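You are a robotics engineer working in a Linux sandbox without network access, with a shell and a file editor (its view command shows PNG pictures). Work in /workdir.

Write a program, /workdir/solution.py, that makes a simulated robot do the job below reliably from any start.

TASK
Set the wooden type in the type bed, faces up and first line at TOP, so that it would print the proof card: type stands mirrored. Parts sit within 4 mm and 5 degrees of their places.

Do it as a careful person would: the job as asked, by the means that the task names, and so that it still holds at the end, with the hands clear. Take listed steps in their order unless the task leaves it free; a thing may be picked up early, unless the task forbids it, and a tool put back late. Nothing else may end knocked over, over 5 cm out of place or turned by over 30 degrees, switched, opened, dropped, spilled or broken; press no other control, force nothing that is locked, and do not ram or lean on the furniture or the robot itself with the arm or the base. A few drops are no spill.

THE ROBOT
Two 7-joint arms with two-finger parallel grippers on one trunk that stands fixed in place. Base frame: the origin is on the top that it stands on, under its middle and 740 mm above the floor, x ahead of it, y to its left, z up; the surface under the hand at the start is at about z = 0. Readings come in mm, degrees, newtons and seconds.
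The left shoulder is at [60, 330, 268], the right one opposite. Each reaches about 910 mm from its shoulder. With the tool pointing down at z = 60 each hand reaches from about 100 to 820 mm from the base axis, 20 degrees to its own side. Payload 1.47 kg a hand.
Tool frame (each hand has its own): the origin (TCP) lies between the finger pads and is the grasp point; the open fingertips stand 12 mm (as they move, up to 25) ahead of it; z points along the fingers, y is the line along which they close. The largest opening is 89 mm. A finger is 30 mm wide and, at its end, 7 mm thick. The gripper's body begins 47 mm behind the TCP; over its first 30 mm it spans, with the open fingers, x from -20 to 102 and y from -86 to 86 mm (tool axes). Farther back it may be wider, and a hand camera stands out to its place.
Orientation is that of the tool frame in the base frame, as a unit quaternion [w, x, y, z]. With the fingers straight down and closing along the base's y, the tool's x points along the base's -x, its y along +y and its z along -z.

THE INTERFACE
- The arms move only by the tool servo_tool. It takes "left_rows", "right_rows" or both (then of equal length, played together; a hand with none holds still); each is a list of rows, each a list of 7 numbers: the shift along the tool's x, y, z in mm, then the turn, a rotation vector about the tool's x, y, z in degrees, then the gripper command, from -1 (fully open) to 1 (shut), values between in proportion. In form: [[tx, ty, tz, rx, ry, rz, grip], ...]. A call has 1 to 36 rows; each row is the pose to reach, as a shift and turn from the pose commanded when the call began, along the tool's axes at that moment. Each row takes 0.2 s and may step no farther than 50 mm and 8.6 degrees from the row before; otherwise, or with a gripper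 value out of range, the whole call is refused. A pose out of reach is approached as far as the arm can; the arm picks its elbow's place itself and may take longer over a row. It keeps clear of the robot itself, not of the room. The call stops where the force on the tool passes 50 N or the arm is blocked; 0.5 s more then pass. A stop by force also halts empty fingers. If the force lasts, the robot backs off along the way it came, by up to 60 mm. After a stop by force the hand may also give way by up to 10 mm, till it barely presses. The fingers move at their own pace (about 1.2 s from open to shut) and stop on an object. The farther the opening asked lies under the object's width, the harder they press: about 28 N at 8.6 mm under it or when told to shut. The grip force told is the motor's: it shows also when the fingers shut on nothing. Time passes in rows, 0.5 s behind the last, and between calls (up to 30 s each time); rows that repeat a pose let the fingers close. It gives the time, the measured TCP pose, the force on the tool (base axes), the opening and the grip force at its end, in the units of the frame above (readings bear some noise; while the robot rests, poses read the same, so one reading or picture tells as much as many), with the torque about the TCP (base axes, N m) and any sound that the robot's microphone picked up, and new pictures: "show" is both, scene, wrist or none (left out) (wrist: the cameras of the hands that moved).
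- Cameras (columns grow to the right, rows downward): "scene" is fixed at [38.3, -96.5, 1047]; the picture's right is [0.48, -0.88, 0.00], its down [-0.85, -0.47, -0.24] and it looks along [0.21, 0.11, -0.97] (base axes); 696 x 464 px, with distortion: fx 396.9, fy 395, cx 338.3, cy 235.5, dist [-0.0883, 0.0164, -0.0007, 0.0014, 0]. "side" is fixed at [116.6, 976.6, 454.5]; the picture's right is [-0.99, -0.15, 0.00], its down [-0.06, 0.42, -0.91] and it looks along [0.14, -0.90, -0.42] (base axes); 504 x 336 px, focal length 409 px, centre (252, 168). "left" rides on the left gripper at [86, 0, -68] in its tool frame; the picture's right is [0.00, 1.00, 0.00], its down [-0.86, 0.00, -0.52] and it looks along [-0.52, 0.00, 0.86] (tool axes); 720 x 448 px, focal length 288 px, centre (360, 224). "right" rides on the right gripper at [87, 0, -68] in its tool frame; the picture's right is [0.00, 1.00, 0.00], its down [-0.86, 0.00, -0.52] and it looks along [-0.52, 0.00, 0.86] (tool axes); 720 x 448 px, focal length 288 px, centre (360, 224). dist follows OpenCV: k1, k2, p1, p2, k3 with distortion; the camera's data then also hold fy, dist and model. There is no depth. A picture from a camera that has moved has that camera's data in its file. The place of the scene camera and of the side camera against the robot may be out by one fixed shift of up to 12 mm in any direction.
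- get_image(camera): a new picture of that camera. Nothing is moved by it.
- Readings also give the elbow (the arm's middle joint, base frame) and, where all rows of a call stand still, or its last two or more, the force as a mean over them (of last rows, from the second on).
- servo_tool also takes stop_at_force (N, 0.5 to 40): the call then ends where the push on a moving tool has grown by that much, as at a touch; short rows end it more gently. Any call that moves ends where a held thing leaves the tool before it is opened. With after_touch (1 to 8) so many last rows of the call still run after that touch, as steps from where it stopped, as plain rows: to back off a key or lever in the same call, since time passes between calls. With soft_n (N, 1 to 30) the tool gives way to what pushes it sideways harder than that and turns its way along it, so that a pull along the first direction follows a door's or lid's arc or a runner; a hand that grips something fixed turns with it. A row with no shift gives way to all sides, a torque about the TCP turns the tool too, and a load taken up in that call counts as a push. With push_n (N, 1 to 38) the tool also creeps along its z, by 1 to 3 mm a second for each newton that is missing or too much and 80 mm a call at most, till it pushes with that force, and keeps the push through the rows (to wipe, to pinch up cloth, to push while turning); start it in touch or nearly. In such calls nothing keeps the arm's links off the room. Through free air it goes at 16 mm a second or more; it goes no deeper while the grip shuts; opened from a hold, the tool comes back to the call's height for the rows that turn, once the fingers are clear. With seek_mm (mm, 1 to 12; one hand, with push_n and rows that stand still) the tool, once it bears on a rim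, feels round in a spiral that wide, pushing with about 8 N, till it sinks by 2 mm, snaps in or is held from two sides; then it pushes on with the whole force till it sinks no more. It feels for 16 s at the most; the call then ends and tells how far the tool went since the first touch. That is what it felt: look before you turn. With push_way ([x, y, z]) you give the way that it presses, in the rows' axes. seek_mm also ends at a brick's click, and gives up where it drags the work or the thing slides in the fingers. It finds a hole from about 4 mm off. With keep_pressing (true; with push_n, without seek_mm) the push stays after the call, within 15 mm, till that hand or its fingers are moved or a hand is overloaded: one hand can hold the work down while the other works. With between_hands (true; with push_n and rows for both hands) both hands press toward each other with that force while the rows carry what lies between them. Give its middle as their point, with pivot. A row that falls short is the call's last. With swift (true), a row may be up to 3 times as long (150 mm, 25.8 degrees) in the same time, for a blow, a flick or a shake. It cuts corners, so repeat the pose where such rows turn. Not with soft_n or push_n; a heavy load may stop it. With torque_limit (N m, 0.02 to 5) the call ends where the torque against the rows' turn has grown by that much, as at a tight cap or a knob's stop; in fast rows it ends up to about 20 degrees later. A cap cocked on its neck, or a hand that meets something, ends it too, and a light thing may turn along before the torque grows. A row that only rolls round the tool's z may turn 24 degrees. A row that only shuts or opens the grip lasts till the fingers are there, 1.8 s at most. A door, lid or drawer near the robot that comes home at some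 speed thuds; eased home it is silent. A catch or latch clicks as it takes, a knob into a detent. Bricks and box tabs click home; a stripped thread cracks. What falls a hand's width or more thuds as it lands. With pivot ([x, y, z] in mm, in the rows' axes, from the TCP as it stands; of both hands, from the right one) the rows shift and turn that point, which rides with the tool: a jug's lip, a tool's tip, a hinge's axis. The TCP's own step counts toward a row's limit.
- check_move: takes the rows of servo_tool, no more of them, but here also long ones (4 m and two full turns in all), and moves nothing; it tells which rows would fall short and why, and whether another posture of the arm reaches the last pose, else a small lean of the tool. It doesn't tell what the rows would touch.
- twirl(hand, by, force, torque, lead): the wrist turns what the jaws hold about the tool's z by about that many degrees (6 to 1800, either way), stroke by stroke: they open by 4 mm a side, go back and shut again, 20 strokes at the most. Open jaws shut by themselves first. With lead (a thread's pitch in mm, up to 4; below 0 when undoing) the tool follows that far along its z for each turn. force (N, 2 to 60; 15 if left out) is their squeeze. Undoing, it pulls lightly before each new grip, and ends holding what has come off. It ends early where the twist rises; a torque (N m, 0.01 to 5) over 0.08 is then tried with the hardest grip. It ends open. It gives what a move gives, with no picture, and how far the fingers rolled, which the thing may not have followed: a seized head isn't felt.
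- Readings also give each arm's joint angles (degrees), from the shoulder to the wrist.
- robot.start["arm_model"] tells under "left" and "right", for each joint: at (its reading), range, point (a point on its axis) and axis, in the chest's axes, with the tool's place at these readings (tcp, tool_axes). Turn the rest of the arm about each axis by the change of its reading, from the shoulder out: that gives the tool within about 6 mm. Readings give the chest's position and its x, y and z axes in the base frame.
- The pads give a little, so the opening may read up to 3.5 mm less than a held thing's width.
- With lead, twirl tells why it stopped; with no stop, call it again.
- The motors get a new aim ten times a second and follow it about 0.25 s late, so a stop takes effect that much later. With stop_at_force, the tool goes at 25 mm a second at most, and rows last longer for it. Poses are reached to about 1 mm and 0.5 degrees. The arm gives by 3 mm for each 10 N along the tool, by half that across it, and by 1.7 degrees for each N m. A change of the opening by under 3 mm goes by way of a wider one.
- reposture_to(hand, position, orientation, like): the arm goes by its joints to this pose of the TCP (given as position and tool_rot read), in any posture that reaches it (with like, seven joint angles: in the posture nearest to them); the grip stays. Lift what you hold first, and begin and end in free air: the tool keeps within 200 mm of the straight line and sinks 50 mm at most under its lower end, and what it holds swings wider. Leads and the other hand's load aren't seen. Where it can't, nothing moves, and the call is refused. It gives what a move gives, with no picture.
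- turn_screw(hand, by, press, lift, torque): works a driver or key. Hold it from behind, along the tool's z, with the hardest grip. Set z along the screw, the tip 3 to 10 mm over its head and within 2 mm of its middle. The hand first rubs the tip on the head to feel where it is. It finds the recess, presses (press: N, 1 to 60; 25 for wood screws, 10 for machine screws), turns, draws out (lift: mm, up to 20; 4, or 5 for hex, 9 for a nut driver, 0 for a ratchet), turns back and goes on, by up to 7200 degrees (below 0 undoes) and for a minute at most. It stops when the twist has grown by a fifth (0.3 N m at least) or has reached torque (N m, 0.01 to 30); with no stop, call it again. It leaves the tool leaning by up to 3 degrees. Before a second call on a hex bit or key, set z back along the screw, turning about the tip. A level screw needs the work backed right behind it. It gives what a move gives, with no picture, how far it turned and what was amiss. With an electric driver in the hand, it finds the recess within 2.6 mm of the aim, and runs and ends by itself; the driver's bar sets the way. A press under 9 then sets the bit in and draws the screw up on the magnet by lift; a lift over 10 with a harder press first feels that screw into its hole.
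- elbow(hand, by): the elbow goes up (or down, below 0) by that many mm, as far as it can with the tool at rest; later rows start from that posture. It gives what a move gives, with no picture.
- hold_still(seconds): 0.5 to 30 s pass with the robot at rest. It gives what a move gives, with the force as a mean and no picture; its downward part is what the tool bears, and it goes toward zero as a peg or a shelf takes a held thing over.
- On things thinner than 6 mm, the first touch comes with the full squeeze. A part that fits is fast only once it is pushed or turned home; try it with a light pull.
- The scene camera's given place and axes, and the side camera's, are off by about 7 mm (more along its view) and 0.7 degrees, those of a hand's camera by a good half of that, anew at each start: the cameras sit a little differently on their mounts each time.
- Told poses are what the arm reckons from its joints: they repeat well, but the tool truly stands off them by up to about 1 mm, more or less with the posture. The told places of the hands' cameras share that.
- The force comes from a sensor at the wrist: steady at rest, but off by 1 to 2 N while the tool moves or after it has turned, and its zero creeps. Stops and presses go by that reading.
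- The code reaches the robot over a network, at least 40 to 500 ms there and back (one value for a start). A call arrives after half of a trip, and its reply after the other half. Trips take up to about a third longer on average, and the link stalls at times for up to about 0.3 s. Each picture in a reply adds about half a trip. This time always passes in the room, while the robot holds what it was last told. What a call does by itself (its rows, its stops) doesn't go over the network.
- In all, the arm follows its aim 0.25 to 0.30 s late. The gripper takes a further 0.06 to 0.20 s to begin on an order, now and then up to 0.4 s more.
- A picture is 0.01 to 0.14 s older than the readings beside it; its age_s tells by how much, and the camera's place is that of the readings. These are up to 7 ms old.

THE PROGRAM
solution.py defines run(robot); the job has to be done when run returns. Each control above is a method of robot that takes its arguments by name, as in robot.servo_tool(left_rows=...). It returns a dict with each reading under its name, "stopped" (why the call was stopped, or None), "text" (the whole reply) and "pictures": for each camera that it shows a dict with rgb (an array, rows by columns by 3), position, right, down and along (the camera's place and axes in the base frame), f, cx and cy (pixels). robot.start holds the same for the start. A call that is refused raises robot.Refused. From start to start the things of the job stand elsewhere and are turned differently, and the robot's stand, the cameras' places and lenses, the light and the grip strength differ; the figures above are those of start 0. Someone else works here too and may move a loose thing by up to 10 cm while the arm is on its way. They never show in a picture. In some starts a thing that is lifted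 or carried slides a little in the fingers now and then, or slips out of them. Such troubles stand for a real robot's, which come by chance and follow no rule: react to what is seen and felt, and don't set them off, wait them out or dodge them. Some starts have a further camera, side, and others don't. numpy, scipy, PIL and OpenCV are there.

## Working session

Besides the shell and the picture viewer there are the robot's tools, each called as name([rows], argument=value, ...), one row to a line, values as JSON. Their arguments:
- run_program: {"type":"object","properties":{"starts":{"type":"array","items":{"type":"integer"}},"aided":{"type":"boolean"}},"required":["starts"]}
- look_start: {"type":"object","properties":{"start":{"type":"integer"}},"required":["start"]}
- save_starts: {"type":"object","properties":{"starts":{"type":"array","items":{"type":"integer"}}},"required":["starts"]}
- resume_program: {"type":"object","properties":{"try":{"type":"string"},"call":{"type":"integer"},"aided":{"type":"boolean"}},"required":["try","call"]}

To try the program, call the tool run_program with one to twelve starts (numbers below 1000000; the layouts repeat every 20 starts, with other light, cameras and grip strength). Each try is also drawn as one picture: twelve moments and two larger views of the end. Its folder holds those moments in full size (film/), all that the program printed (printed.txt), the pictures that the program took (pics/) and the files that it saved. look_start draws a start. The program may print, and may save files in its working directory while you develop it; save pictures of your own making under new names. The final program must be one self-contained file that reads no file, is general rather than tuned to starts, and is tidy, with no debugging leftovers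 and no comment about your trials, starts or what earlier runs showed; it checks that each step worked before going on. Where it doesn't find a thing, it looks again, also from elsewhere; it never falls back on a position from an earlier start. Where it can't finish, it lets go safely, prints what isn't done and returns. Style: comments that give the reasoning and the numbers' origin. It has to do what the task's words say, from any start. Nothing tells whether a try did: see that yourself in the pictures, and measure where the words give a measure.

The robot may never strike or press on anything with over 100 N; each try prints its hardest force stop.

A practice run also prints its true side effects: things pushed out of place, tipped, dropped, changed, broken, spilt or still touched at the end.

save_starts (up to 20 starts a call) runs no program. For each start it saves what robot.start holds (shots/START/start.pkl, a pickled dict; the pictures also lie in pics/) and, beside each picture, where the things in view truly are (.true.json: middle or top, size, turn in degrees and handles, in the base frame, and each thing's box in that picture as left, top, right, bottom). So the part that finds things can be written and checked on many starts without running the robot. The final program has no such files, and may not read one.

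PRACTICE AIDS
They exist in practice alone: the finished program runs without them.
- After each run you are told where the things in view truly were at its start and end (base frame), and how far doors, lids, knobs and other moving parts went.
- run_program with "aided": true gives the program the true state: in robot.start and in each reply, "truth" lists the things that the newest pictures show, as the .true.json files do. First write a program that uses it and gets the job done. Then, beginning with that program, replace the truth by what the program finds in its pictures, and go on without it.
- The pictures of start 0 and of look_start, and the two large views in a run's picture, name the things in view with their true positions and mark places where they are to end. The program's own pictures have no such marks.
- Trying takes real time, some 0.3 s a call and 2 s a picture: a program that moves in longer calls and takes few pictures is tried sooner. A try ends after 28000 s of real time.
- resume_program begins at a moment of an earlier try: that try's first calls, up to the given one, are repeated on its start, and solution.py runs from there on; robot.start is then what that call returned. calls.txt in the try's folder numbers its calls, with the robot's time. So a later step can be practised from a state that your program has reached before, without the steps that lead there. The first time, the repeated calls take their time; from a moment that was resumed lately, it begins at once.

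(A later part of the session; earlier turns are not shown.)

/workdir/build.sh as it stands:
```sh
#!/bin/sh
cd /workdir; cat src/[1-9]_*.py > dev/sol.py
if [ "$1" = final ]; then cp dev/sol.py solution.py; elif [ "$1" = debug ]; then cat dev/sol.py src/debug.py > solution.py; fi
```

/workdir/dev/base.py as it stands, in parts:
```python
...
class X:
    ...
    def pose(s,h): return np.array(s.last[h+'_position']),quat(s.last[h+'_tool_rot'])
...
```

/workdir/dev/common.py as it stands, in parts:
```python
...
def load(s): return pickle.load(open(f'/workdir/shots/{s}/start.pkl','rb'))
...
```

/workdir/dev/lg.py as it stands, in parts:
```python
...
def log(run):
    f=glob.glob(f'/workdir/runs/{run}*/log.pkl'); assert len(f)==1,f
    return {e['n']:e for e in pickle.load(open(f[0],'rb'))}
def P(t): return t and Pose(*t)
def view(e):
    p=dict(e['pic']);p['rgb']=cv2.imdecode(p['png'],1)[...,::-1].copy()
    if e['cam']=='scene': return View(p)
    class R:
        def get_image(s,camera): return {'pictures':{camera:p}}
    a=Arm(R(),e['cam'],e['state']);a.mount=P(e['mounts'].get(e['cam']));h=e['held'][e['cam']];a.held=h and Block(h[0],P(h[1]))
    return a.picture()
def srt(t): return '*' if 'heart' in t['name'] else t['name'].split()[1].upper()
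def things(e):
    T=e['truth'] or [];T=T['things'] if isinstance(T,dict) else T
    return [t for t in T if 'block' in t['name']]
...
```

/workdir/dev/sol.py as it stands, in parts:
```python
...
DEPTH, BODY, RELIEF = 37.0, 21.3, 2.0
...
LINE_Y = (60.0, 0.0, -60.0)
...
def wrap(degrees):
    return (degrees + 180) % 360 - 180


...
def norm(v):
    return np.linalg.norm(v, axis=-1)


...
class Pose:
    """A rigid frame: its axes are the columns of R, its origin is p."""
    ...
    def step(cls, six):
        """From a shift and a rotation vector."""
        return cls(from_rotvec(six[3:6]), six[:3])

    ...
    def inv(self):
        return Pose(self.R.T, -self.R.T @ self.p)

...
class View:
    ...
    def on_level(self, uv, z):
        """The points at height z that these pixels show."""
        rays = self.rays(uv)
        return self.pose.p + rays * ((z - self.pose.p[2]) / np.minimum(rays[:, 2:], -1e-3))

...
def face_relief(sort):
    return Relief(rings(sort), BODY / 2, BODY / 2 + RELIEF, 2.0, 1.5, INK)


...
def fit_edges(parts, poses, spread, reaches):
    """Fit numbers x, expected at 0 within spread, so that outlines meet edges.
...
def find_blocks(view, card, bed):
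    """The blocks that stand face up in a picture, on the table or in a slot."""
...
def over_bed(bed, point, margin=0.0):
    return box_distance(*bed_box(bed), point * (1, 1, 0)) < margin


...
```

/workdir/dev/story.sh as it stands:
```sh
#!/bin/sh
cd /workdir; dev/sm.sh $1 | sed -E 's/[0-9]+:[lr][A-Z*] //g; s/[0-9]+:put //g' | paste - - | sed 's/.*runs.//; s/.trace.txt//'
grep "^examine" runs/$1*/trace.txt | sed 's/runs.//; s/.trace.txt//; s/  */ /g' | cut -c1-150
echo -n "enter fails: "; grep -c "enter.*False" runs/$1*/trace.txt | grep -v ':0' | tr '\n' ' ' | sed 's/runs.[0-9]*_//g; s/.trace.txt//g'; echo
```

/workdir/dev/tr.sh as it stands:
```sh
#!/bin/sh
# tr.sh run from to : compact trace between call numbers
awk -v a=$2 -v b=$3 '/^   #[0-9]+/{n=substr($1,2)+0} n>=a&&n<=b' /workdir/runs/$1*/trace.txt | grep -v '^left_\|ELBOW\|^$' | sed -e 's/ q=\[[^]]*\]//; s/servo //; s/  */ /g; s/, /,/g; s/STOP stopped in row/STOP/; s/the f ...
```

```bash
cd /workdir; cat src/debug.py src/stress.py dev/lg.py dev/ed.py; dev/story.sh 015
```

```text
# ======================= development harness (not part of the final program)
import pickle as _pk, time as _tm, traceback as _tb
np.set_printoptions(suppress=True, precision=1, linewidth=200)
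_run = run
_LOG = []
_LIMIT = 800
_F = open('trace.txt', 'w')
def _p(*a):
    print(*a, file=_F, flush=True)
class _Spy:
    def __init__(s, r):
        s._r = r; s.start = r.start; s.Refused = r.Refused; s.n = 0; s.last = r.start
    def __getattr__(s, name):
        def f(**kw):
            try: r = getattr(s._r, name)(**kw)
            except s.Refused as e:
                _p('   REFUSED', name, e); raise
            s.n += 1
            if s.n == _LIMIT: raise Unfinished('DEV LIMIT')
            if name == 'get_image':
                c = kw['camera']; pic = dict(r['pictures'][c]); pic['png'] = cv2.imencode('.jpg', pic.pop('rgb')[..., ::-1], [cv2.IMWRITE_JPEG_QUALITY, 95, cv2.IMWRITE_JPEG_SAMPLING_FACTOR, cv2.IMWRITE_JPEG_SAMPLING_FACTOR_444])[1]
                J = _J[0]; P = lambda p: p and (p.R, p.p)
                _LOG.append(dict(n=s.n, cam=c, pic=pic, truth=r.get('truth'), state={k: v for k, v in s.last.items() if k not in ('pictures', 'arm_model', 'text', 'truth')},
                                 mounts={a.name: P(a.mount) for a in J.arms}, held={a.name: a.held and (a.held.sort, P(a.held.pose)) for a in J.arms},
                                 bed=P(J.room.bed), card=P(J.room.card), blocks=[(b.sort, P(b.pose), b.grain) for b in J.room.blocks]))
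                _p(f'   #{s.n} pic {c}')
            elif name == 'check_move':
                if 'fall short' in r['text']: _p(f'   #{s.n} CHECK', r['text'][:400])
            else:
                s.last = r
                h = kw.get('hand') or ('left' if 'left_rows' in kw else 'right')
                _p(f"   #{s.n} {name[:5]} {h[0]} n={len(kw.get(h + '_rows', []))} t={r['clock']} {r[h + '_position']} F={r[h + '_contact_force']} w={r[h + '_width']}/{r[h + '_grasp_force']} q={np.round(r[h + '_joint angles']).astype(int).tolist()}",
                   ('STOP ' + r['stopped'][:130]) if r['stopped'] else '', [('EXTRA', k[:60], v) for k, v in r.items() if k not in s.start and name != 'elbow' and not any(w in k for w in ('stopped', 'text', 'mean force', 'allow a turn'))] or '')
            return r
        return f
_J = []
def _d(o):
    if isinstance(o, Arm): return o.name
    if isinstance(o, Pose): return f'{o.p}@{o.yaw:.1f}'
    if isinstance(o, Place): return f'{o.sort}/L{o.line}/{o.push}'
    if isinstance(o, Block): return f'{o.sort}{_d(o.pose)}' + ('' if o.face_up else f'up{o.pose.R[2]}') + f'g{o.grain:.1f}s{o.score:.2f}'
    if isinstance(o, Grip): return f'Grip({o.arm.name} {_d(o.block)} tool {_d(o.tool)} z{o.tool.R[:, 2]} open {o.opening} -> {_d(o.place) if o.place else o.up})'
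    if isinstance(o, (list, tuple)): return '(' + ', '.join(map(_d, o)) + ')'
    if isinstance(o, View): return 'view'
    if isinstance(o, float): return f'{o:.2f}'
    return str(o)
def _wrap(cls, name, after=None):
    f = getattr(cls, name, None)
    if not f: return
    def g(self, *a, **k):
        t = _tm.process_time(); h0 = a and isinstance(a[0], Arm) and a[0].held
        r = f(self, *a, **k)
        _p(f'{name}{_d(a[:1] if name in ("choose", "enter") else a)} = {_d(r)} [{_tm.process_time() - t:.1f}s]', after(self, a, r, h0) if after else '')
        return r
    setattr(cls, name, g)
_six = lambda p: np.array2string(np.r_[p.p, to_rotvec(p.R)], precision=2)
for _n in ('take', 'set_block', 'put_down', 'search', 'park', 'put_in', 'enter'): _wrap(Compositor, _n)
for _n in ('choose', 'observe', 'strays'): _wrap(Room, _n)
_wrap(Compositor, 'examine', lambda s, a, r, h: f'-> {_d(s.examined)}')
_wrap(Compositor, 'calibrate', lambda s, a, r, h: f'mount {_six(a[0].mount)} bed {_d(s.room.bed)}')
_wrap(Compositor, 'survey', lambda s, a, r, h: f'card mid {_d(s.room.card @ Pose(p=Y * 81.5))} missing {s.room.missing()} {_d(s.room.blocks)}')
_wrap(Compositor, 'take_stock', lambda s, a, r, h: f'card mid {_d(s.room.card @ Pose(p=Y * 81.5))} missing {s.room.missing()} n {len(s.room.blocks)}')
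_wrap(Compositor, 'sight_held', lambda s, a, r, h: f'{h.sort} d {np.round(a[0].held.pose.p - h.pose.p, 2).tolist()} {np.round(to_rotvec(a[0].held.pose.R @ h.pose.R.T), 1).tolist()} s {a[0].held.score:.3f}')
_wrap(Compositor, 'proofread', lambda s, a, r, h: 'FORME ' + ' '.join(f'{p.sort}{s.room.offset(s.room.block_at(p), p)[0][:2]}' for L in s.room.places for p in L if s.room.block_at(p)))
_route = Room.route
def _r(self, arm, start, goal, *a):
    r = _route(self, arm, start, goal, *a)
    if not r: _p('   NOROUTE', _d((start, goal)), a[0], f'{self.slack(arm, [goal], *a[:2]):.1f}')
    return r
Room.route = _r
def _loud(name):
    f = getattr(Compositor, name)
    def g(self):
        try: return f(self)
        except Exception: print(_tb.format_exc()[-900:]); raise
    setattr(Compositor, name, g)
_loud('survey'); _loud('compose')
_init = Compositor.__init__
def _i(self, r):
    _J.append(self); _init(self, r)
Compositor.__init__ = _i
def run(robot):
    t = _tm.time()
    try: _run(_Spy(robot))
    finally:
        _pk.dump(_LOG, open('log.pkl', 'wb')); J = _J[0]
        T = robot.get_image(camera='scene').get('truth') if 'truth' in robot.start else None
        if T and J.room.bed:
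            T = [t for t in (T['things'] if isinstance(T, dict) else T) if 'block' in t['name']]
            B = [Block('*' if 'heart' in t['name'] else t['name'].split()[1].upper(), Pose.flat(*t['centre'][:2], t['centre'][2] - 1, t['yaw']) @ Pose(turn(0, t.get('tilt') or 0))) for t in T]
            E = [min((norm(o[0]), o[1], p.sort, abs(wrap(b.pose.yaw - J.room.bed.yaw))) for b in B if b.sort == p.sort for o in [J.room.offset(b, p)]) for L in J.room.places for p in L]
            print('EVAL worst %.1f mm %.1f deg' % (max(e[0] for e in E), max(e[1] for e in E)), 'H flipped' * any(e[2] == 'H' and e[3] > 90 for e in E))
        print(f'real {_tm.time() - t:.0f} s; BED', J.room.bed and (round(float(J.room.bed.p[0]), 1), round(float(J.room.bed.p[1]), 1), round(float(J.room.bed.yaw), 2)))

_LIMIT = 1400
_rng = []
_follow = Arm.follow
def _f(self, path, **limits):
    import sys
    if not _rng: _rng.append(np.random.default_rng(int(np.asarray(self.robot.start['pictures']['scene']['rgb']).sum())))
    g = _rng[0]
    if self.held and sys._getframe(1).f_code.co_name == 'travel' and 5 < len(path) < 30 and len(_rng) < 8 and g.random() < (0.6 if len(_J[0].room.state()[0]) < 9 else 0.15):
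        rows = self._rows(path + [path[-1]] * 4)
        if norm(np.diff(rows[:, 3:6], axis=0)).max() < 8.5:
            k = len(path) - int(g.integers(0, min(7, len(path)))); rows[k:k + 2, 6] = 1 - 2 * (self.width + 7) / 89
            _rng.append(k); _p('INJECT', k, len(path), path[min(k, len(path) - 1)].p)
            return self._note(self.robot.servo_tool(**{self.name + '_rows': rows.tolist()}), path[-1])
    return _follow(self, path, **limits)
Arm.follow = _f
import pickle,glob,cv2,numpy as np
from sol import *
np.set_printoptions(suppress=True,precision=2,linewidth=190)
def log(run):
    f=glob.glob(f'/workdir/runs/{run}*/log.pkl'); assert len(f)==1,f
    return {e['n']:e for e in pickle.load(open(f[0],'rb'))}
def P(t): return t and Pose(*t)
def view(e):
    p=dict(e['pic']);p['rgb']=cv2.imdecode(p['png'],1)[...,::-1].copy()
    if e['cam']=='scene': return View(p)
    class R:
        def get_image(s,camera): return {'pictures':{camera:p}}
    a=Arm(R(),e['cam'],e['state']);a.mount=P(e['mounts'].get(e['cam']));h=e['held'][e['cam']];a.held=h and Block(h[0],P(h[1]))
    return a.picture()
def srt(t): return '*' if 'heart' in t['name'] else t['name'].split()[1].upper()
def things(e):
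    T=e['truth'] or [];T=T['things'] if isinstance(T,dict) else T
    return [t for t in T if 'block' in t['name']]
def sheet(imgs,name='/workdir/out/s.png',cols=2,scale=1.0):
    imgs=[cv2.resize(np.ascontiguousarray(i),None,fx=scale,fy=scale,interpolation=cv2.INTER_AREA if scale<1 else cv2.INTER_CUBIC) for i in imgs]
    h=max(i.shape[0] for i in imgs);w=max(i.shape[1] for i in imgs);rows=-(-len(imgs)//cols)
    S=np.zeros((h*rows,w*cols,3),np.uint8)
    for k,i in enumerate(imgs): S[k//cols*h:k//cols*h+i.shape[0],k%cols*w:k%cols*w+i.shape[1]]=i
    cv2.imwrite(name,S[...,::-1])
def tool(e,h=None):
    h=h or e['cam'];w,*xyz=e['state'][h+'_tool_rot'];return Pose(Rotation.from_quat([*xyz,w]).as_matrix(),e['state'][h+'_position'])
def overlay(v,blocks,centre,half=90,k=4,colors=((0,255,0),(0,255,255),(255,255,0))):
    c=np.round(v.project(centre)).astype(int);lo=c-half
    im=cv2.warpAffine(v.raw,np.array([[k,0,-(lo[0]-0.5)*k-0.5],[0,k,-(lo[1]-0.5)*k-0.5]],float),(2*half*k,2*half*k),flags=cv2.INTER_CUBIC)
    f=lambda P:np.round((((v.project(P)-lo+0.5)*k-0.5)*16).clip(-1e5,1e5)).astype(np.int32)
    for i,(s,p) in enumerate(blocks):
        col=colors[i%len(colors)]
        for r in rings(s): cv2.polylines(im,[f(p(np.c_[r,np.full(len(r),BODY/2+RELIEF)]))],True,col,1,cv2.LINE_AA,4)
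        h=half_size(s);R=rectangle(-h[0],h[0],-h[1],h[1])
        for z in (1,-1): cv2.polylines(im,[f(p(np.c_[R,np.full(4,z*h[2])]))],True,col,1,cv2.LINE_AA,4)
        for r in R: cv2.polylines(im,[f(p(np.array([[*r,h[2]],[*r,-h[2]]])))],False,col,1,cv2.LINE_AA,4)
    return im
if __name__=='__main__':
    import sys
    L=log(sys.argv[1]);ns=[int(a) for a in sys.argv[2:]]
    ims=[cv2.putText(view(L[n]).raw.copy(),f'#{n}',(5,20),0,0.7,(255,255,0),2) for n in ns]
    sheet(ims,cols=min(len(ns),2 if len(ns)<5 else 3),scale=1 if len(ns)<3 else 0.8 if len(ns)<5 else 0.6)
def sub(f,a,b):
    f='/workdir/src/'+{'1':'1_things.py','2':'2_vision.py','3':'3_arm.py','4':'4_job.py','5':'5_job.py','d':'debug.py'}.get(f,f)
    s=open(f).read(); assert s.count(a)==1,(f,s.count(a),a); open(f,'w').write(s.replace(a,b))
015_start102	64:rT!FAIL 76:EXAM 76:SEARCH 201:lE!FAIL 213:EXAM 213:SEARCH 236:EXAM 236:SEARCH 257:EXAM 280:EXAM 293:SEARCH 321:lH!FAIL 324:SEARCH 352:lA!FAIL 369:EXAM 369:SEARCH 393:EXAM 405:SEARCH 532:proof | calls 536 chk 0
015_start110	66:EXAM 66:TAKEFAIL 78:rC!FAIL 81:SEARCH 159:proof 159:rA!FAIL 177:EXAM 177:SEARCH 199:EXAM 239:rH!FAIL 251:EXAM 251:SEARCH 361:lA!FAIL 374:EXAM 374:SEARCH 385:lA!FAIL 398:EXAM 398:SEARCH 419:EXAM 419:SEARCH 441:EXAM 548:rI!FAIL 551:SEARCH 591:proof | calls 595 chk 0
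015_start111	157:SEARCH 165:STOP 165:TAKEFAIL 168:SEARCH 197:rR!FAIL 209:EXAM 209:SEARCH 221:SEARCH 233:rR!FAIL 245:EXAM 245:SEARCH 267:EXAM 267:SEARCH 287:EXAM 308:EXAM 329:EXAM 329:SEARCH 375:lA!FAIL 388:EXAM 388:SEARCH 411:lA!FAIL 423:EXAM 423:SEARCH 622:proof | calls 626 chk 0
015_start113	167:l*!FAIL 179:EXAM 179:SEARCH 201:l*!FAIL 204:SEARCH 216:lR!FAIL 219:SEARCH 254:rA!FAIL 266:EXAM 266:SEARCH 279:SEARCH 337:rA!FAIL 349:EXAM 349:SEARCH 361:SEARCH 480:proof | calls 484 chk 0
015_start114	137:rC!FAIL 149:EXAM 149:SEARCH 204:STOP 211:proof 211:lR!FAIL 223:EXAM 223:SEARCH 260:EXAM 260:SEARCH 269:EXAM 302:EXAM 302:SEARCH 324:EXAM 419:SEARCH 431:rR!FAIL 443:EXAM 443:SEARCH 455:SEARCH 467:rR!FAIL 479:EXAM 479:SEARCH 501:EXAM 501:SEARCH 542:STOP 543:lE!FAIL 558:EXAM 558:SEARCH 742:STOP 743:rA!FAIL 747:SEARCH 771:proof | calls 775 chk 0
015_start115	92:SEARCH 139:r*!FAIL 142:SEARCH 152:STOP 153:r*!FAIL 166:EXAM 166:SEARCH 186:EXAM 258:rR!FAIL 261:SEARCH 289:rA!FAIL 292:SEARCH 361:rI!FAIL 375:EXAM 375:SEARCH 381:STOP 382:TAKEFAIL 395:EXAM 395:SEARCH 419:EXAM 419:SEARCH 443:EXAM 443:SEARCH 466:EXAM 466:SEARCH 482:EXAM 482:TAKEFAIL 504:EXAM 504:SEARCH 614:proof 617:SEARCH | calls 620 chk 0
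015_start116	73:lT!FAIL 76:SEARCH 88:lT!FAIL 91:SEARCH 104:EXAM 194:STOP 195:rI!FAIL 208:EXAM 208:SEARCH 229:EXAM 250:EXAM 288:rH!FAIL 291:SEARCH 319:rT!FAIL 332:EXAM 332:SEARCH 370:rR!FAIL 382:EXAM 382:SEARCH 404:EXAM 419:EXAM 419:SEARCH 441:EXAM 463:lR!FAIL 466:SEARCH 507:STOP 508:lW!FAIL 520:EXAM 520:SEARCH 628:proof | calls 631 chk 0
015_start117	77:rH!FAIL 89:EXAM 89:SEARCH 160:rE!FAIL 173:EXAM 173:SEARCH 229:STOP 229:rA!FAIL 241:EXAM 241:SEARCH 263:rA!FAIL 275:EXAM 275:SEARCH 307:rT!FAIL 310:SEARCH 339:rR!FAIL 342:SEARCH 405:STOP 405:lA!FAIL 417:EXAM 417:SEARCH 497:STOP 498:rT!FAIL 501:SEARCH 558:proof | calls 562 chk 0
015_start102:examine([381.5 -50.5 14. ]) = None [2.1s] -> T[386.1 -41.6 24.5]@-104.0up[ 0. 1. -0.]g0.7s0.85
015_start102:examine([267.6 -46.3 14. ]) = None [2.2s] -> E[269.5 -50.2 20.3]@-92.9up[-0.1 -0.2 1. ]g0.7s0.75
015_start102:examine([272.3 -46.3 14. ]) = None [2.2s] -> E[274.3 -48.3 23.2]@-96.7up[-0. -0.2 -1. ]g0.7s0.84
015_start102:examine([250.2 140.5 12.7]) = None [1.6s] -> E[249.5 140.5 12.7]@100.9up[-0. 0. -1.]g0.7s0.96
015_start102:examine([249.4 139.9 18.5]) = None [2.3s] -> E[249.1 141.1 18.5]@136.4up[0. 1. 0.]g0.7s0.83
015_start102:examine([391.3 106.1 14. ]) = None [2.0s] -> A[388.9 109.6 12.7]@128.7up[ 0. -0. -1.]g0.7s0.93
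015_start102:examine([410.1 141.1 18.5]) = None [2.3s] -> A[408.3 146.3 18.5]@10.3up[0. 1. 0.]g0.7s0.80
015_start110:examine([305.7 -92.5 10.7]) = None [0.3s] -> None
015_start110:examine([396.2 -62.6 14. ]) = None [2.0s] -> A[394.9 -63.2 12.7]@-79.4up[ 0. 0. -1.]g0.7s0.95
015_start110:examine([389.7 -98.7 17.5]) = None [2.0s] -> A[389.1 -98.8 17.5]@-47.5up[-1. -0. 0.]g0.7s0.79
015_start110:examine([298. -21.7 14. ]) = None [1.9s] -> H[301.2 -9.6 24.6]@68.9g0.7s0.74
015_start110:examine([354.6 160.5 14. ]) = None [2.4s] -> A[332.4 139.5 40. ]@-129.7g0.7s0.79
015_start110:examine([261.8 81.1 14. ]) = None [2.5s] -> A[268.9 82.1 25.2]@-85.6up[-0.7 0. 0.7]g0.7s0.59
015_start110:examine([329.4 -47.8 14. ]) = None [2.2s] -> A[330.2 -49.6 17.3]@10.1up[-0. -0.2 -1. ]g0.7s0.95
015_start110:examine([ 308.7 -100.7 17.5]) = None [1.8s] -> A[307.6 -99.8 17.5]@-110.3up[ 1. -0. 0.]g0.7s0.81
015_start111:examine([378.9 32.3 14. ]) = None [2.5s] -> R[379.7 36.4 21.7]@-91.3up[-0. -0.3 1. ]g0.7s0.69
015_start111:examine([ 422.8 -114.4 14. ]) = None [2.1s] -> R[ 423.6 -111.8 15.5]@128.6up[-1. -0. -0.]g0.7s0.84
015_start111:examine([494. -77.4 14. ]) = None [1.6s] -> R[493. -76.8 12.7]@-71.6up[-0. 0. -1.]g0.7s0.95
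015_start111:examine([ 409.1 -150. 12.7]) = None [1.7s] -> R[ 409.5 -150.2 12.7]@-75.6up[-0. 0. -1.]g0.7s0.94
015_start111:examine([ 408.1 -169.4 15.5]) = None [1.8s] -> R[ 408.4 -169.8 15.5]@170.4up[ 1. -0. 0.]g0.7s0.78
015_start111:examine([ 405.9 -136.7 14. ]) = None [2.0s] -> R[ 407.3 -135.9 15.5]@-84.0up[-1. 0. -0.]g0.7s0.83
015_start111:examine([342.9 120.3 14. ]) = None [2.2s] -> A[350.7 108. 30.5]@-100.8up[-0.2 0.3 0.9]g0.7s0.75
015_start111:examine([326.9 23.4 14. ]) = None [2.4s] -> A[336.3 19.7 31.4]@-11.2up[ 0.3 0.9 -0. ]g0.7s0.76
015_start113:examine([364. 150.4 14. ]) = None [2.3s] -> *[364.2 150.8 17.4]@-85.2up[0.3 0. 0.9]g0.7s0.78
015_start113:examine([345.4 -79.5 14. ]) = None [2.1s] -> A[344.5 -80.3 20.9]@-126.9up[-0.4 -0.3 0.9]g0.7s0.77
015_start113:examine([328.2 17.6 14. ]) = None [2.3s] -> A[333.7 22.4 24. ]@-100.5up[ 0. -0.2 -1. ]g0.7s0.96
015_start114:examine([389.7 -74.9 14. ]) = None [2.2s] -> C[389.5 -78.5 20.1]@-89.9up[-0.1 -0.2 1. ]g0.7s0.71
015_start114:examine([389.3 -7.7 14. ]) = None [4.1s] -> R[391. -12.1 32.8]@-176.7up[ 0.1 0.7 -0.7]g0.7s0.79
015_start114:examine([374.1 7.4 14. ]) = None [2.5s] -> F[390.3 6.4 29.4]@-66.8up[ 0.8 -0.2 0.5]g0.7s0.44
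015_start114:examine([391. -12.1 32.8]) = None [3.7s] -> R[388.9 -16.1 26.6]@-94.7up[-0. 0. -1.]g0.7s0.75
015_start114:examine([384.6 6.2 14. ]) = None [2.0s] -> F[389.3 10.8 29.3]@-78.2up[ 0.7 -0.2 0.7]g0.7s0.65
015_start114:examine([388.9 -16.1 26.6]) = None [1.7s] -> R[388.8 -19.6 15.5]@142.5up[ 1. 0. -0.]g0.7s0.80
015_start114:examine([403.3 -37.7 14. ]) = None [2.5s] -> R[396.5 -42.7 21.3]@-82.6up[-0. 0.3 1. ]g0.7s0.73
015_start114:examine([ 381.4 -159.2 14. ]) = None [2.3s] -> R[ 380.4 -159.8 12.7]@-91.1up[-0. 0. -1.]g0.7s0.97
015_start114:examine([ 390.7 -200.9 14. ]) = None [2.1s] -> R[ 392.1 -200.4 15.5]@88.9up[-1. 0. -0.]g0.7s0.81
015_start114:examine([433. 118.3 14. ]) = None [2.1s] -> E[430.6 117.1 13. ]@85.5up[ 1. 0. -0.]g0.7s0.82
015_start115:examine([309.1 -26.3 14. ]) = None [2.2s] -> *[308.4 -26.1 12.7]@-124.5up[-0. 0. -1.]g0.7s0.95
015_start115:examine([290.4 9.4 18.5]) = None [2.1s] -> *[290. 9.1 18.5]@-161.2up[ 0. 1. -0.]g0.7s0.79
015_start115:examine([ 333.3 -240.8 14. ]) = None [2.3s] -> I[ 334.8 -237.9 18. ]@-160.3up[1. 0.2 0.1]g0.7s0.86
015_start115:examine([ 314.4 -226.1 14. ]) = None [2.5s] -> I[ 317.3 -224. 19.1]@-2.4up[ 1. -0.1 -0.2]g0.7s0.86
015_start115:examine([ 326.5 -347.4 14. ]) = None [2.1s] -> I[ 326.7 -347.4 7. ]@95.6up[-1. 0. -0.]g0.7s0.85
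015_start115:examine([ 358. -374.3 14. ]) = None [2.2s] -> I[ 356. -373.8 7. ]@-49.1up[-1. 0. 0.]g0.7s0.84
015_start115:examine([ 375.2 -388.4 14. ]) = None [2.2s] -> I[ 374. -389. 7.5]@154.8up[ 1. -0.1 0.1]g0.7s0.86
015_start115:examine([ 374. -389. 7.5]) = None [2.2s] -> I[ 385.5 -377.3 6.4]@-35.9up[-1. 0.1 0.1]g0.7s0.86
015_start115:examine([ 409.4 -399.4 14. ]) = None [2.0s] -> I[ 407.5 -400.2 7.5]@124.0up[ 1. -0.1 0.1]g0.7s0.86
015_start116:examine([464.1 101.1 10.6]) = None [2.2s] -> T[464. 118.6 14.5]@-97.5up[-1. -0. 0.]g0.7s0.76
015_start116:examine([ 332.3 -110. 14. ]) = None [2.2s] -> I[ 335.5 -105.2 22.8]@97.8up[ 0. 0.3 -0.9]g0.7s0.88
015_start116:examine([ 348.9 -248.6 12.7]) = None [2.2s] -> I[ 348. -251. 12.7]@-109.2up[ 0. -0. -1.]g0.7s0.92
015_start116:examine([ 348.9 -250.1 7. ]) = None [1.7s] -> I[ 348.6 -250.7 7. ]@109.2up[ 1. 0. -0.]g0.7s0.86
015_start116:examine([263. -14.2 14. ]) = None [2.4s] -> T[265.8 -15.6 20.5]@-104.7up[ 0.1 -0.2 1. ]g0.7s0.83
015_start116:examine([267.4 -46.6 14. ]) = None [2.4s] -> R[269.2 -35.8 20.2]@-91.9up[-0. -0.2 1. ]g0.7s0.71
015_start116:examine([271.4 -78. 14. ]) = None [2.5s] -> None
015_start116:examine([317.2 65.7 14. ]) = None [2.2s] -> R[315.3 65.3 18.8]@-26.4up[-0.9 -0. -0.3]g0.7s0.90
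015_start116:examine([267.9 111. 15.5]) = None [2.5s] -> R[267.7 112. 15.5]@124.8up[1. 0. 0.]g0.7s0.78
015_start116:examine([474.9 157.6 14. ]) = None [2.1s] -> W[473.9 162.5 10.7]@-108.6g0.7s0.67
015_start117:examine([276.9 -73.9 14. ]) = None [2.4s] -> H[276.7 -75.1 21.2]@-66.5up[0. 0.2 1. ]g0.7s0.72
015_start117:examine([275.3 -80.7 14. ]) = None [2.4s] -> E[276.2 -78.5 21. ]@-83.4up[0. 0.3 1. ]g0.7s0.72
015_start117:examine([376.3 -68.4 14. ]) = None [2.2s] -> A[385.2 -64.8 29.6]@-63.1up[ 0.9 -0.3 0.5]g0.7s0.58
015_start117:examine([357.1 26.2 14. ]) = None [2.0s] -> A[361.6 24.4 24.6]@-90.1g0.7s0.72
015_start117:examine([272.4 -72.7 14. ]) = None [2.0s] -> A[272.4 -77.1 28.7]@-66.9up[ 0.7 -0.2 0.7]g0.7s0.68
enter fails: start117:1 
```

```bash
cd /workdir; dev/tr.sh 015_start115 280 310 260; echo ......; dev/tr.sh 015_start115 605 630 420
```

```text
 #280 r n=7 t=523.4 [440.8,-369.2,76.3] F=[-0.3,0.0,0.2] w=48.7/0.0 
 #281 pic right
observe(view) = (A[ 442.2 -368.3 10.6]@-77.3g0.7s0.98) 
choose((right)) = Grip(right A[ 442.2 -368.3 10.6]@-77.3g0.7s0.98 tool [ 442.2 -368.3 34.4]@102.7 open 49.0 -> A/L0/0) 
 #282 r n=11 t=526.7 [442.6,-368.4,34.3] F=[-0.1,0.0,0.3] w=48.7/0.1 
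 #283 r n=4 t=528.9 [442.3,-368.4,34.2] F=[-0.1,-0.2,0.4] w=36.8/28.2 
 #284 r n=4 t=530.5 [442.2,-367.9,76.4] F=[0.2,-0.5,-0.2] w=36.8/27.8 
take(Grip(right A[ 442.2 -368.3 10.6]@-77.3g0.7s0.98 tool [ 442.2 -368.3 34.4]@102.7 open 49.0 -> A/L0/0)) = True 
INJECT 8 8 [ 388.9 -165.4 72.2]
 #286 r n=12 t=534.7 [388.9,-165.1,71.9] F=[0.0,-0.1,-0.1] w=0.0/18.5 
 #287 pic right
sight_held(right,view) = False A d [0.0,0.0,0.0] [0.0,0.0,0.0] s 1.000
 #288 r n=2 t=536.3 [389.3,-165.2,73.9] F=[-0.1,-0.2,-0.4] w=0.0/18.7 
 #289 r n=3 t=537.7 [388.9,-165.2,90.1] F=[-0.1,-0.2,-0.4] w=0.0/18.9 
set_block(right,A/L0/0) = False 
 #291 r n=10 t=540.7 [419.6,-149.3,190.6] F=[0.0,0.0,-0.8] w=88.8/0.2 
 #292 pic right
observe(view) = (E[ 473.2 -131.5 10.6]@-0.2g0.9s0.95,W[338.3 111. 10.6]@-140.9g1.3s0.97,T[ 389.6 -107.7 16.4]@-90.6g1.0s0.98,F[ 389.3 -134.8 16.4]@-90.5g1.0s0.96,A[ 390.3 -166.1 16.4]@-88.2g1.1s0.96,R[ 389. -199.4 16.4]@-89.9g1.1s0.97,*[ 329.6 -108.5 16.5]@-90
strays(view) = () 
search() = True 
choose((left,right)) = Grip(right H[128.6 -24.7 10.7]@-121.8g1.4s0.95 tool [128.6 -24.7 30.3]@-31.8 open 44.0 -> [0. 0. 1.]) 
 #293 r n=4 t=543.8 [419.5,-149.3,190.3] F=[-0.1,0.0,-0.9] w=43.7/0.1 
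 #295 r n=12 t=547.2 [128.4,-24.9,71.8] F=[0.0,-0.2,-1.2] w=43.7/0.1 
 #296 elbow r n=0 t=548.5 [128.6,-25.1,71.7] F=[-0.1,-0.1,-0.9] w=43.7/0.1 
 #297 pic right
observe(view) = (A[196.2 -32.7 10.6]@1.5g0.5s0.98,H[127.7 -25. 10.6]@-121.9g0.7s0.98) 
choose((right)) = Grip(right H[127.7 -25. 10.6]@-121.9g0.7s0.98 tool [127.7 -25. 30.3]@-31.9 open 44.0 -> [0. 0. 1.]) 
 #298 r n=11 t=552.0 [127.3,-25.1,30.1] F=[-0.1,0.1,0.2] w=43.7/0.1 
 #299 r n=4 t=554.2 [127.5,-25.1,30.2] F=[0.2,0.3,0.6] w=31.9/27.4 
 #300 r n=5 t=556.0 [127.9,-24.8,71.8] F=[0.0,0.4,-0.2] w=31.9/27.2 
take(Grip(right H[127.7 -25. 10.6]@-121.9g0.7s0.98 tool [127.7 -25. 30.3]@-31.9 open 44.0 -> [0. 0. 1.])) = True 
 #302 r n=5 t=558.8 [229.1,50.3,71.4] F=[0.1,0.2,-0.1] w=31.9/27.9 
 #303 r n=16 t=562.4 [229.2,51.3,30.6] F=[-0.1,-0.4,0.6] w=31.9/28.3 STOP 15 : force
 #304 r n=4 t=565.0 [230.2,50.9,30.6] F=[-0.1,-0.2,-0.2] w=44.1/0.1 
 #305 r n=5 t=566.8 [230.3,50.4,72.3] F=[0.0,-0.2,0.0] w=44.1/0.0 
put_down(right,[0. 0. 1.]) = None 
choose((left,right)) = Grip(right H[229.3 51.1 10.7]@-133.4g1.0s1.00 tool [228.3 50.1 34.4]@46.6 open 49.0 -> H/L1/-1) 
 #307 r n=13 t=570.6 [229.3,49.8,76.0] F=[0.1,-0.2,0.1] w=48.7/0.2 
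 #308 pic right
observe(view) = (H[229.9 50. 10.7]@46.2g0.7s0.97) 
choose((right)) = Grip(right H[229.9 50. 10.7]@46.2g0.7s0.97 tool [230.9 51. 34.4]@46.2 open 49.0 -> H/L1/-1) 
 #309 r n=11 t=574.0 [230.8,51.3,34.2] F=[-0.2,0.0,0.4] w=48.7/0.1 
 #310 r n=4 t=576.2 [230.8,51.2,34.3] F=[0.0,0.0,0.5] w=36.8/27.6 
......
 #605 r n=6 t=1150.5 [269.3,-170.8,40.4] F=[-0.2,-0.3,0.6] w=36.8/26.9 STOP 6 : force
put_in(right,A/L2/0,[ 328.7 -169.4 -0.2]@-90.3,0) = True 
 #606 r n=4 t=1152.2 [269.3,-170.8,40.3] F=[0.0,0.1,0.1] w=44.1/0.0 
 #607 r n=5 t=1154.0 [268.9,-171.2,82.4] F=[0.0,0.2,-0.1] w=44.1/0.0 
 #608 pic right
observe(view) = (*[ 329.4 -109.6 16.8]@-89.8g0.5s0.99,T[ 269.2 -107.9 16.7]@-90.4g0.5s0.99,T[ 389.7 -109. 16.8]@-90.2g0.6s0.98,R[ 269.1 -138.1 16.7]@-90.1g0.6s0.98,F[ 389.5 -136.2 16.8]@-90.5g0.7s0.96,H[ 328.8 -145.1 16.8]@-90.4g0.6s0.98,A[ 269.1 -171.6 16.7]@-90.2g0.7s0.98,T[ 328.8 -175.6 16.7]@-90.3g0.8s0.99,R[ 389.5 -200.9 16.8]@-90.1g1.0s0.91) 
set_block(right,A/L2/0) = True 
 #610 r n=5 t=1156.6 [328.9,-198.0,96.1] F=[-0.3,0.1,0.8] w=88.8/0.0 
 #611 pic right
observe(view) = (*[ 329.1 -108.5 17.3]@-89.9g0.6s0.98,T[ 269.3 -106.7 17.3]@-90.3g0.6s0.99,T[ 389.2 -107.6 17.3]@-90.4g0.6s0.99,R[ 269.2 -136.8 17.3]@-90.4g0.6s0.98,F[ 389.3 -134.7 17.3]@-90.0g0.6s0.97,H[ 328.7 -143.7 17.3]@-90.4g0.6s0.98,A[ 269.2 -170.1 17.3]@-90.2g0.7s0.98,T[ 328.7 -174.2 17.3]@-90.4g0.7s0.98,I[ 328.8 -195.4 17.3]@89.5g0.7s0.98,W[ 328.7 -227.8 17.3]@-90.2g0.8s0.98) 
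 #613 r n=26 t=1163.4 [329.4,-142.7,96.1] F=[-0.2,0.4,-0.2] w=88.8/0.0 
 #614 pic right
observe(view) = (W[ 328.7 -227.9 17.4]@-90.2g0.6s0.98,C[ 388.7 -231.1 17.4]@-89.3g0.6s0.98,H[ 269.1 -231.3 17.3]@-90.5g0.6s0.98,E[ 269.1 -202.4 17.3]@-90.1g0.6s0.95,R[ 389. -199.3 17.4]@-90.1g0.6s0.96,I[ 328.8 -195.6 17.4]@89.7g0.6s0.97,T[ 328.8 -174.2 17.4]@-90.3g0.6s0.98,A[ 269.2 -170.2 17.3]@-90.5g0.7s0.98,H[ 328.8 -143.7 17.4]@-90.2g0.7s0.98,*[ 329.2 -108.4 17.3]@-89.6g0.8s0.98) 
proofread() = None FORME T[0.5 0. ] F[0.5 0.2] R[-0.3 0.3] C[-0.4 0.1] *[0.5 0. ] H[ 0.3 -0.2] T[ 0.3 -0.1] I[0.2 0.1] W[0.9 0.1] T[0.1 0.2] R[0.2 0.2] A[-0.5 0.3] E[-0.1 0.4] H[-0.2 0.5]
 #616 r n=18 t=1168.6 [357.2,-122.9,190.8] F=[-0.2,-0.1,-0.6] w=88.8/0.0 
 #617 pic right
observe(view) = (T[ 387.9 -108.4 16.5]@-90.1g0.9s0.98,F[ 387.8 -135.5 16.5]@-90.5g0.9s0.97,A[ 389.8 -167.3 16.5]@-88.0g1.0s0.96,*[ 327.9 -109.2 16.5]@-90.0g1.0s0.98,R[ 387.6 -200. 16.5]@-89.9g1.1s0.96,H[ 327.4 -144.5 16.5]@-90.3g1.1s0.97,C[ 387.3 -232.2 16.5]@-89.8g1.2s0.98,T[ 327.4 -175. 16.5]@-90.1g1.1s0.98,T[ 267.9 -107.6 16.5]@-90.4g1.2s0.98,I[ 327.2 -196.6 16.5]@-91.1g1.2s0.96,W[ 327.3 -228.8 16.5]@-90.4g1.3s0.9
strays(view) = () 
search() = True 
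 #619 r n=22 t=1174.5 [122.7,-623.6,290.0] F=[0.2,0.1,-0.3] w=88.8/0.0 
 #620 elbow r n=0 t=1176.0 [122.7,-623.4,289.7] F=[0.1,0.0,-0.1] w=88.8/0.0 
park(right) = None 
```

```bash
cd /workdir; ./build.sh; cat dev/t10.py; cd dev; python - <<'E'
from lg import *
L=log('015_start115')
e=L[614]; print(things(e)[0]); print([ (srt(t),t['centre'],t.get('tilt')) for t in things(e) if t.get('tilt')])
E
python lg.py 015_start115 611 614 617 292
```

```text
# detections against truth over logged runs
from lg import *
import sys,collections
C=collections.Counter();err=[]
for run in sys.argv[1:]:
    L=log(run)
    for n,e in L.items():
        if e['cam']=='scene' or not e['mounts'][e['cam']] or not e['truth']: continue
        v=view(e);B=find_blocks(v,P(e['card']),P(e['bed']));T=things(e)
        for b in B:
            t=min(T,key=lambda t:norm(np.array(t['centre'])-b.pose.p));d=norm((np.array(t['centre'])-b.pose.p)[:2])
            da=abs(wrap((b.pose.yaw-t['yaw'])*(2 if b.sort in 'HI' else 1)))/(2 if b.sort in 'HI' else 1)
            ok=srt(t)==b.sort and d<2+3*b.grain and da<3+4*b.grain
            C[ok]+=1
            if not ok: print(run,n,b.sort,srt(t),f'd{d:.1f} a{da:.0f} g{b.grain:.1f} s{b.score:.2f}',t['centre'],t.get('tilt'))
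print(C)
{'name': 'letter c type block', 'centre': [389.0, -231.0, 18.0], 'size': [33.0, 37.0, 23.0], 'yaw': -90.0, 'tilt': 0, 'foot_top_z': [6.0, 29.0]}
[('A', [390.0, -165.0, 21.0], 13)]
```

View /workdir/out/s.png

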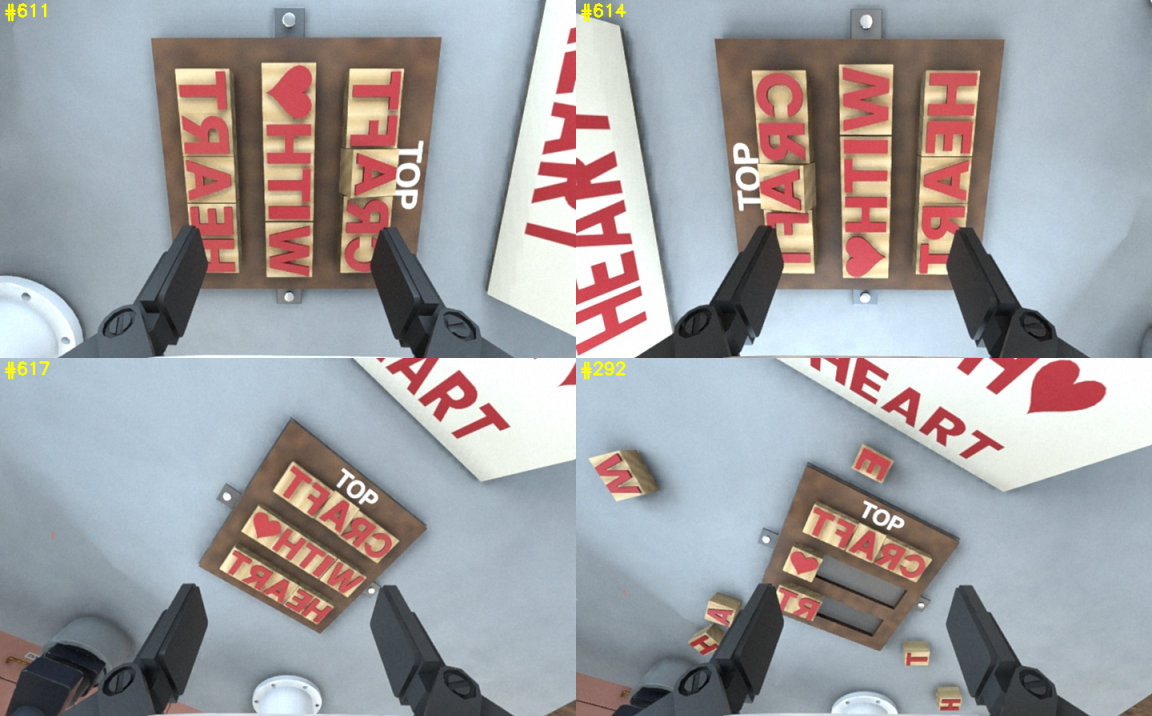

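```bash
cd /workdir/dev; cat > t13.py <<'E'
from lg import *
import sys,collections
rows=[]
for run in sys.argv[2:]:
    L=log(run)
    for n,e in L.items():
        if e['cam']=='scene' or not e['mounts'][e['cam']] or not e['truth']: continue
        v=view(e);bed=P(e['bed'])
        if not(v.pose.p[2] < 300 and over_bed(bed, v.on_level(v.centre, 0)[0], 10)): continue
        B=find_blocks(v,P(e['card']),bed);T=things(e)
        for b in B:
            if not over_bed(bed,b.pose.p) or b.grain>1.3: continue
            loc=bed.inv@b.pose
            ins=abs(loc.p[1] - LINE_Y).min() < 4 and abs(wrap(4 * loc.yaw)) < 4 * 4.5
            if not ins: continue
            t=min(T,key=lambda t:norm(np.array(t['centre'])-b.pose.p))
            # turn about the face's middle
            face=Pose(p=Z*(BODY/2+RELIEF))
            local=v.pose.inv@b.pose@face
            x=fit_edges([(v,face_relief(b.sort),())],lambda x:[local@Pose.step(x)@face.inv],(4,4,1,10,10,3),(3,2,1.5))
            rows.append((run,n,b.sort,b.grain,b.score,t.get('tilt') or 0,t['centre'][2],*x))
pickle.dump(rows,open(sys.argv[1],'wb'))
E
(python t13.py /tmp/a.pkl 015_start115 015_start102 015_start111 015_start113 & python t13.py /tmp/b.pkl 015_start114 015_start116 015_start117 015_start110; wait) 2>&1 | tail
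python - <<'E'
import pickle,numpy as np
np.set_printoptions(suppress=True,precision=1,linewidth=190)
R=pickle.load(open('/tmp/a.pkl','rb'))+pickle.load(open('/tmp/b.pkl','rb'))
F=[r for r in R if r[5]<3 and r[6]<19]
print(len(F))
for lo,hi in((0,0.6),(0.6,0.8),(0.8,1.0),(1.0,1.3)):
    a=np.array([r[7:] for r in F if lo<=r[3]<hi]);print(lo,hi,len(a),'sd',a.std(0),'max',abs(a).max(0),'p99',np.percentile(abs(a),99,axis=0))
for r in R:
    if r not in F: print(r[0][-3:],r[1],r[2],f'g{r[3]:.2f} s{r[4]:.2f}',r[5],r[6],np.array(r[7:]))
E
```

```text
1826
0 0.6 488 sd [0.1 0.1 0.2 1.1 1.2 0.3] max [0.6 0.6 0.8 4.8 5.3 1.4] p99 [0.4 0.4 0.7 2.9 3.8 1.2]
0.6 0.8 724 sd [0.1 0.1 0.2 0.9 1.3 0.4] max [ 0.5  1.   0.6  3.7 11.5  2. ] p99 [0.4 0.5 0.4 2.5 4.2 1.4]
0.8 1.0 352 sd [0.1 0.2 0.1 1.1 1.3 0.5] max [0.5 1.1 0.5 4.2 7.4 1.8] p99 [0.5 0.9 0.3 3.4 4.9 1.5]
1.0 1.3 262 sd [0.1 0.2 0.1 0.8 1.2 0.4] max [1.2 0.8 0.3 3.9 7.4 2.9] p99 [0.4 0.5 0.2 2.3 4.3 1.2]
115 292 A g1.08 s0.96 13 21.0 [-0.   0.5 -0.  -6.9 -1.5 -0.8]
115 365 A g0.90 s0.96 13 21.0 [-0.   0.7  0.  -1.4 -0.7 -0.1]
115 372 A g0.62 s0.95 13 21.0 [ 0.1  0.4  0.2 -7.9  2.7  1.5]
115 385 A g0.88 s0.97 13 21.0 [ 0.1  0.5 -0.  -3.   2.8 -0.3]
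115 392 A g0.56 s0.96 13 21.0 [ 0.1  0.6  0.3 -8.6  2.8  0.1]
115 617 A g1.00 s0.96 13 21.0 [-0.1  0.5 -0.  -7.  -0.8 -0.6]
102 204 E g1.05 s0.90 13 21.0 [-0.   0.6  0.1 -7.5  2.4  2.1]
114 226 I g1.08 s0.90 56 28.0 [-0.  -0.1  0.  -2.6 -1.2  0.5]
114 272 I g1.10 s0.91 56 28.0 [-0.   0.1  0.  -2.1 -2.3  0.6]
116 373 R g1.03 s0.91 13 21.0 [-0.2  0.4  0.  -8.2 -2.2 -2.1]
```

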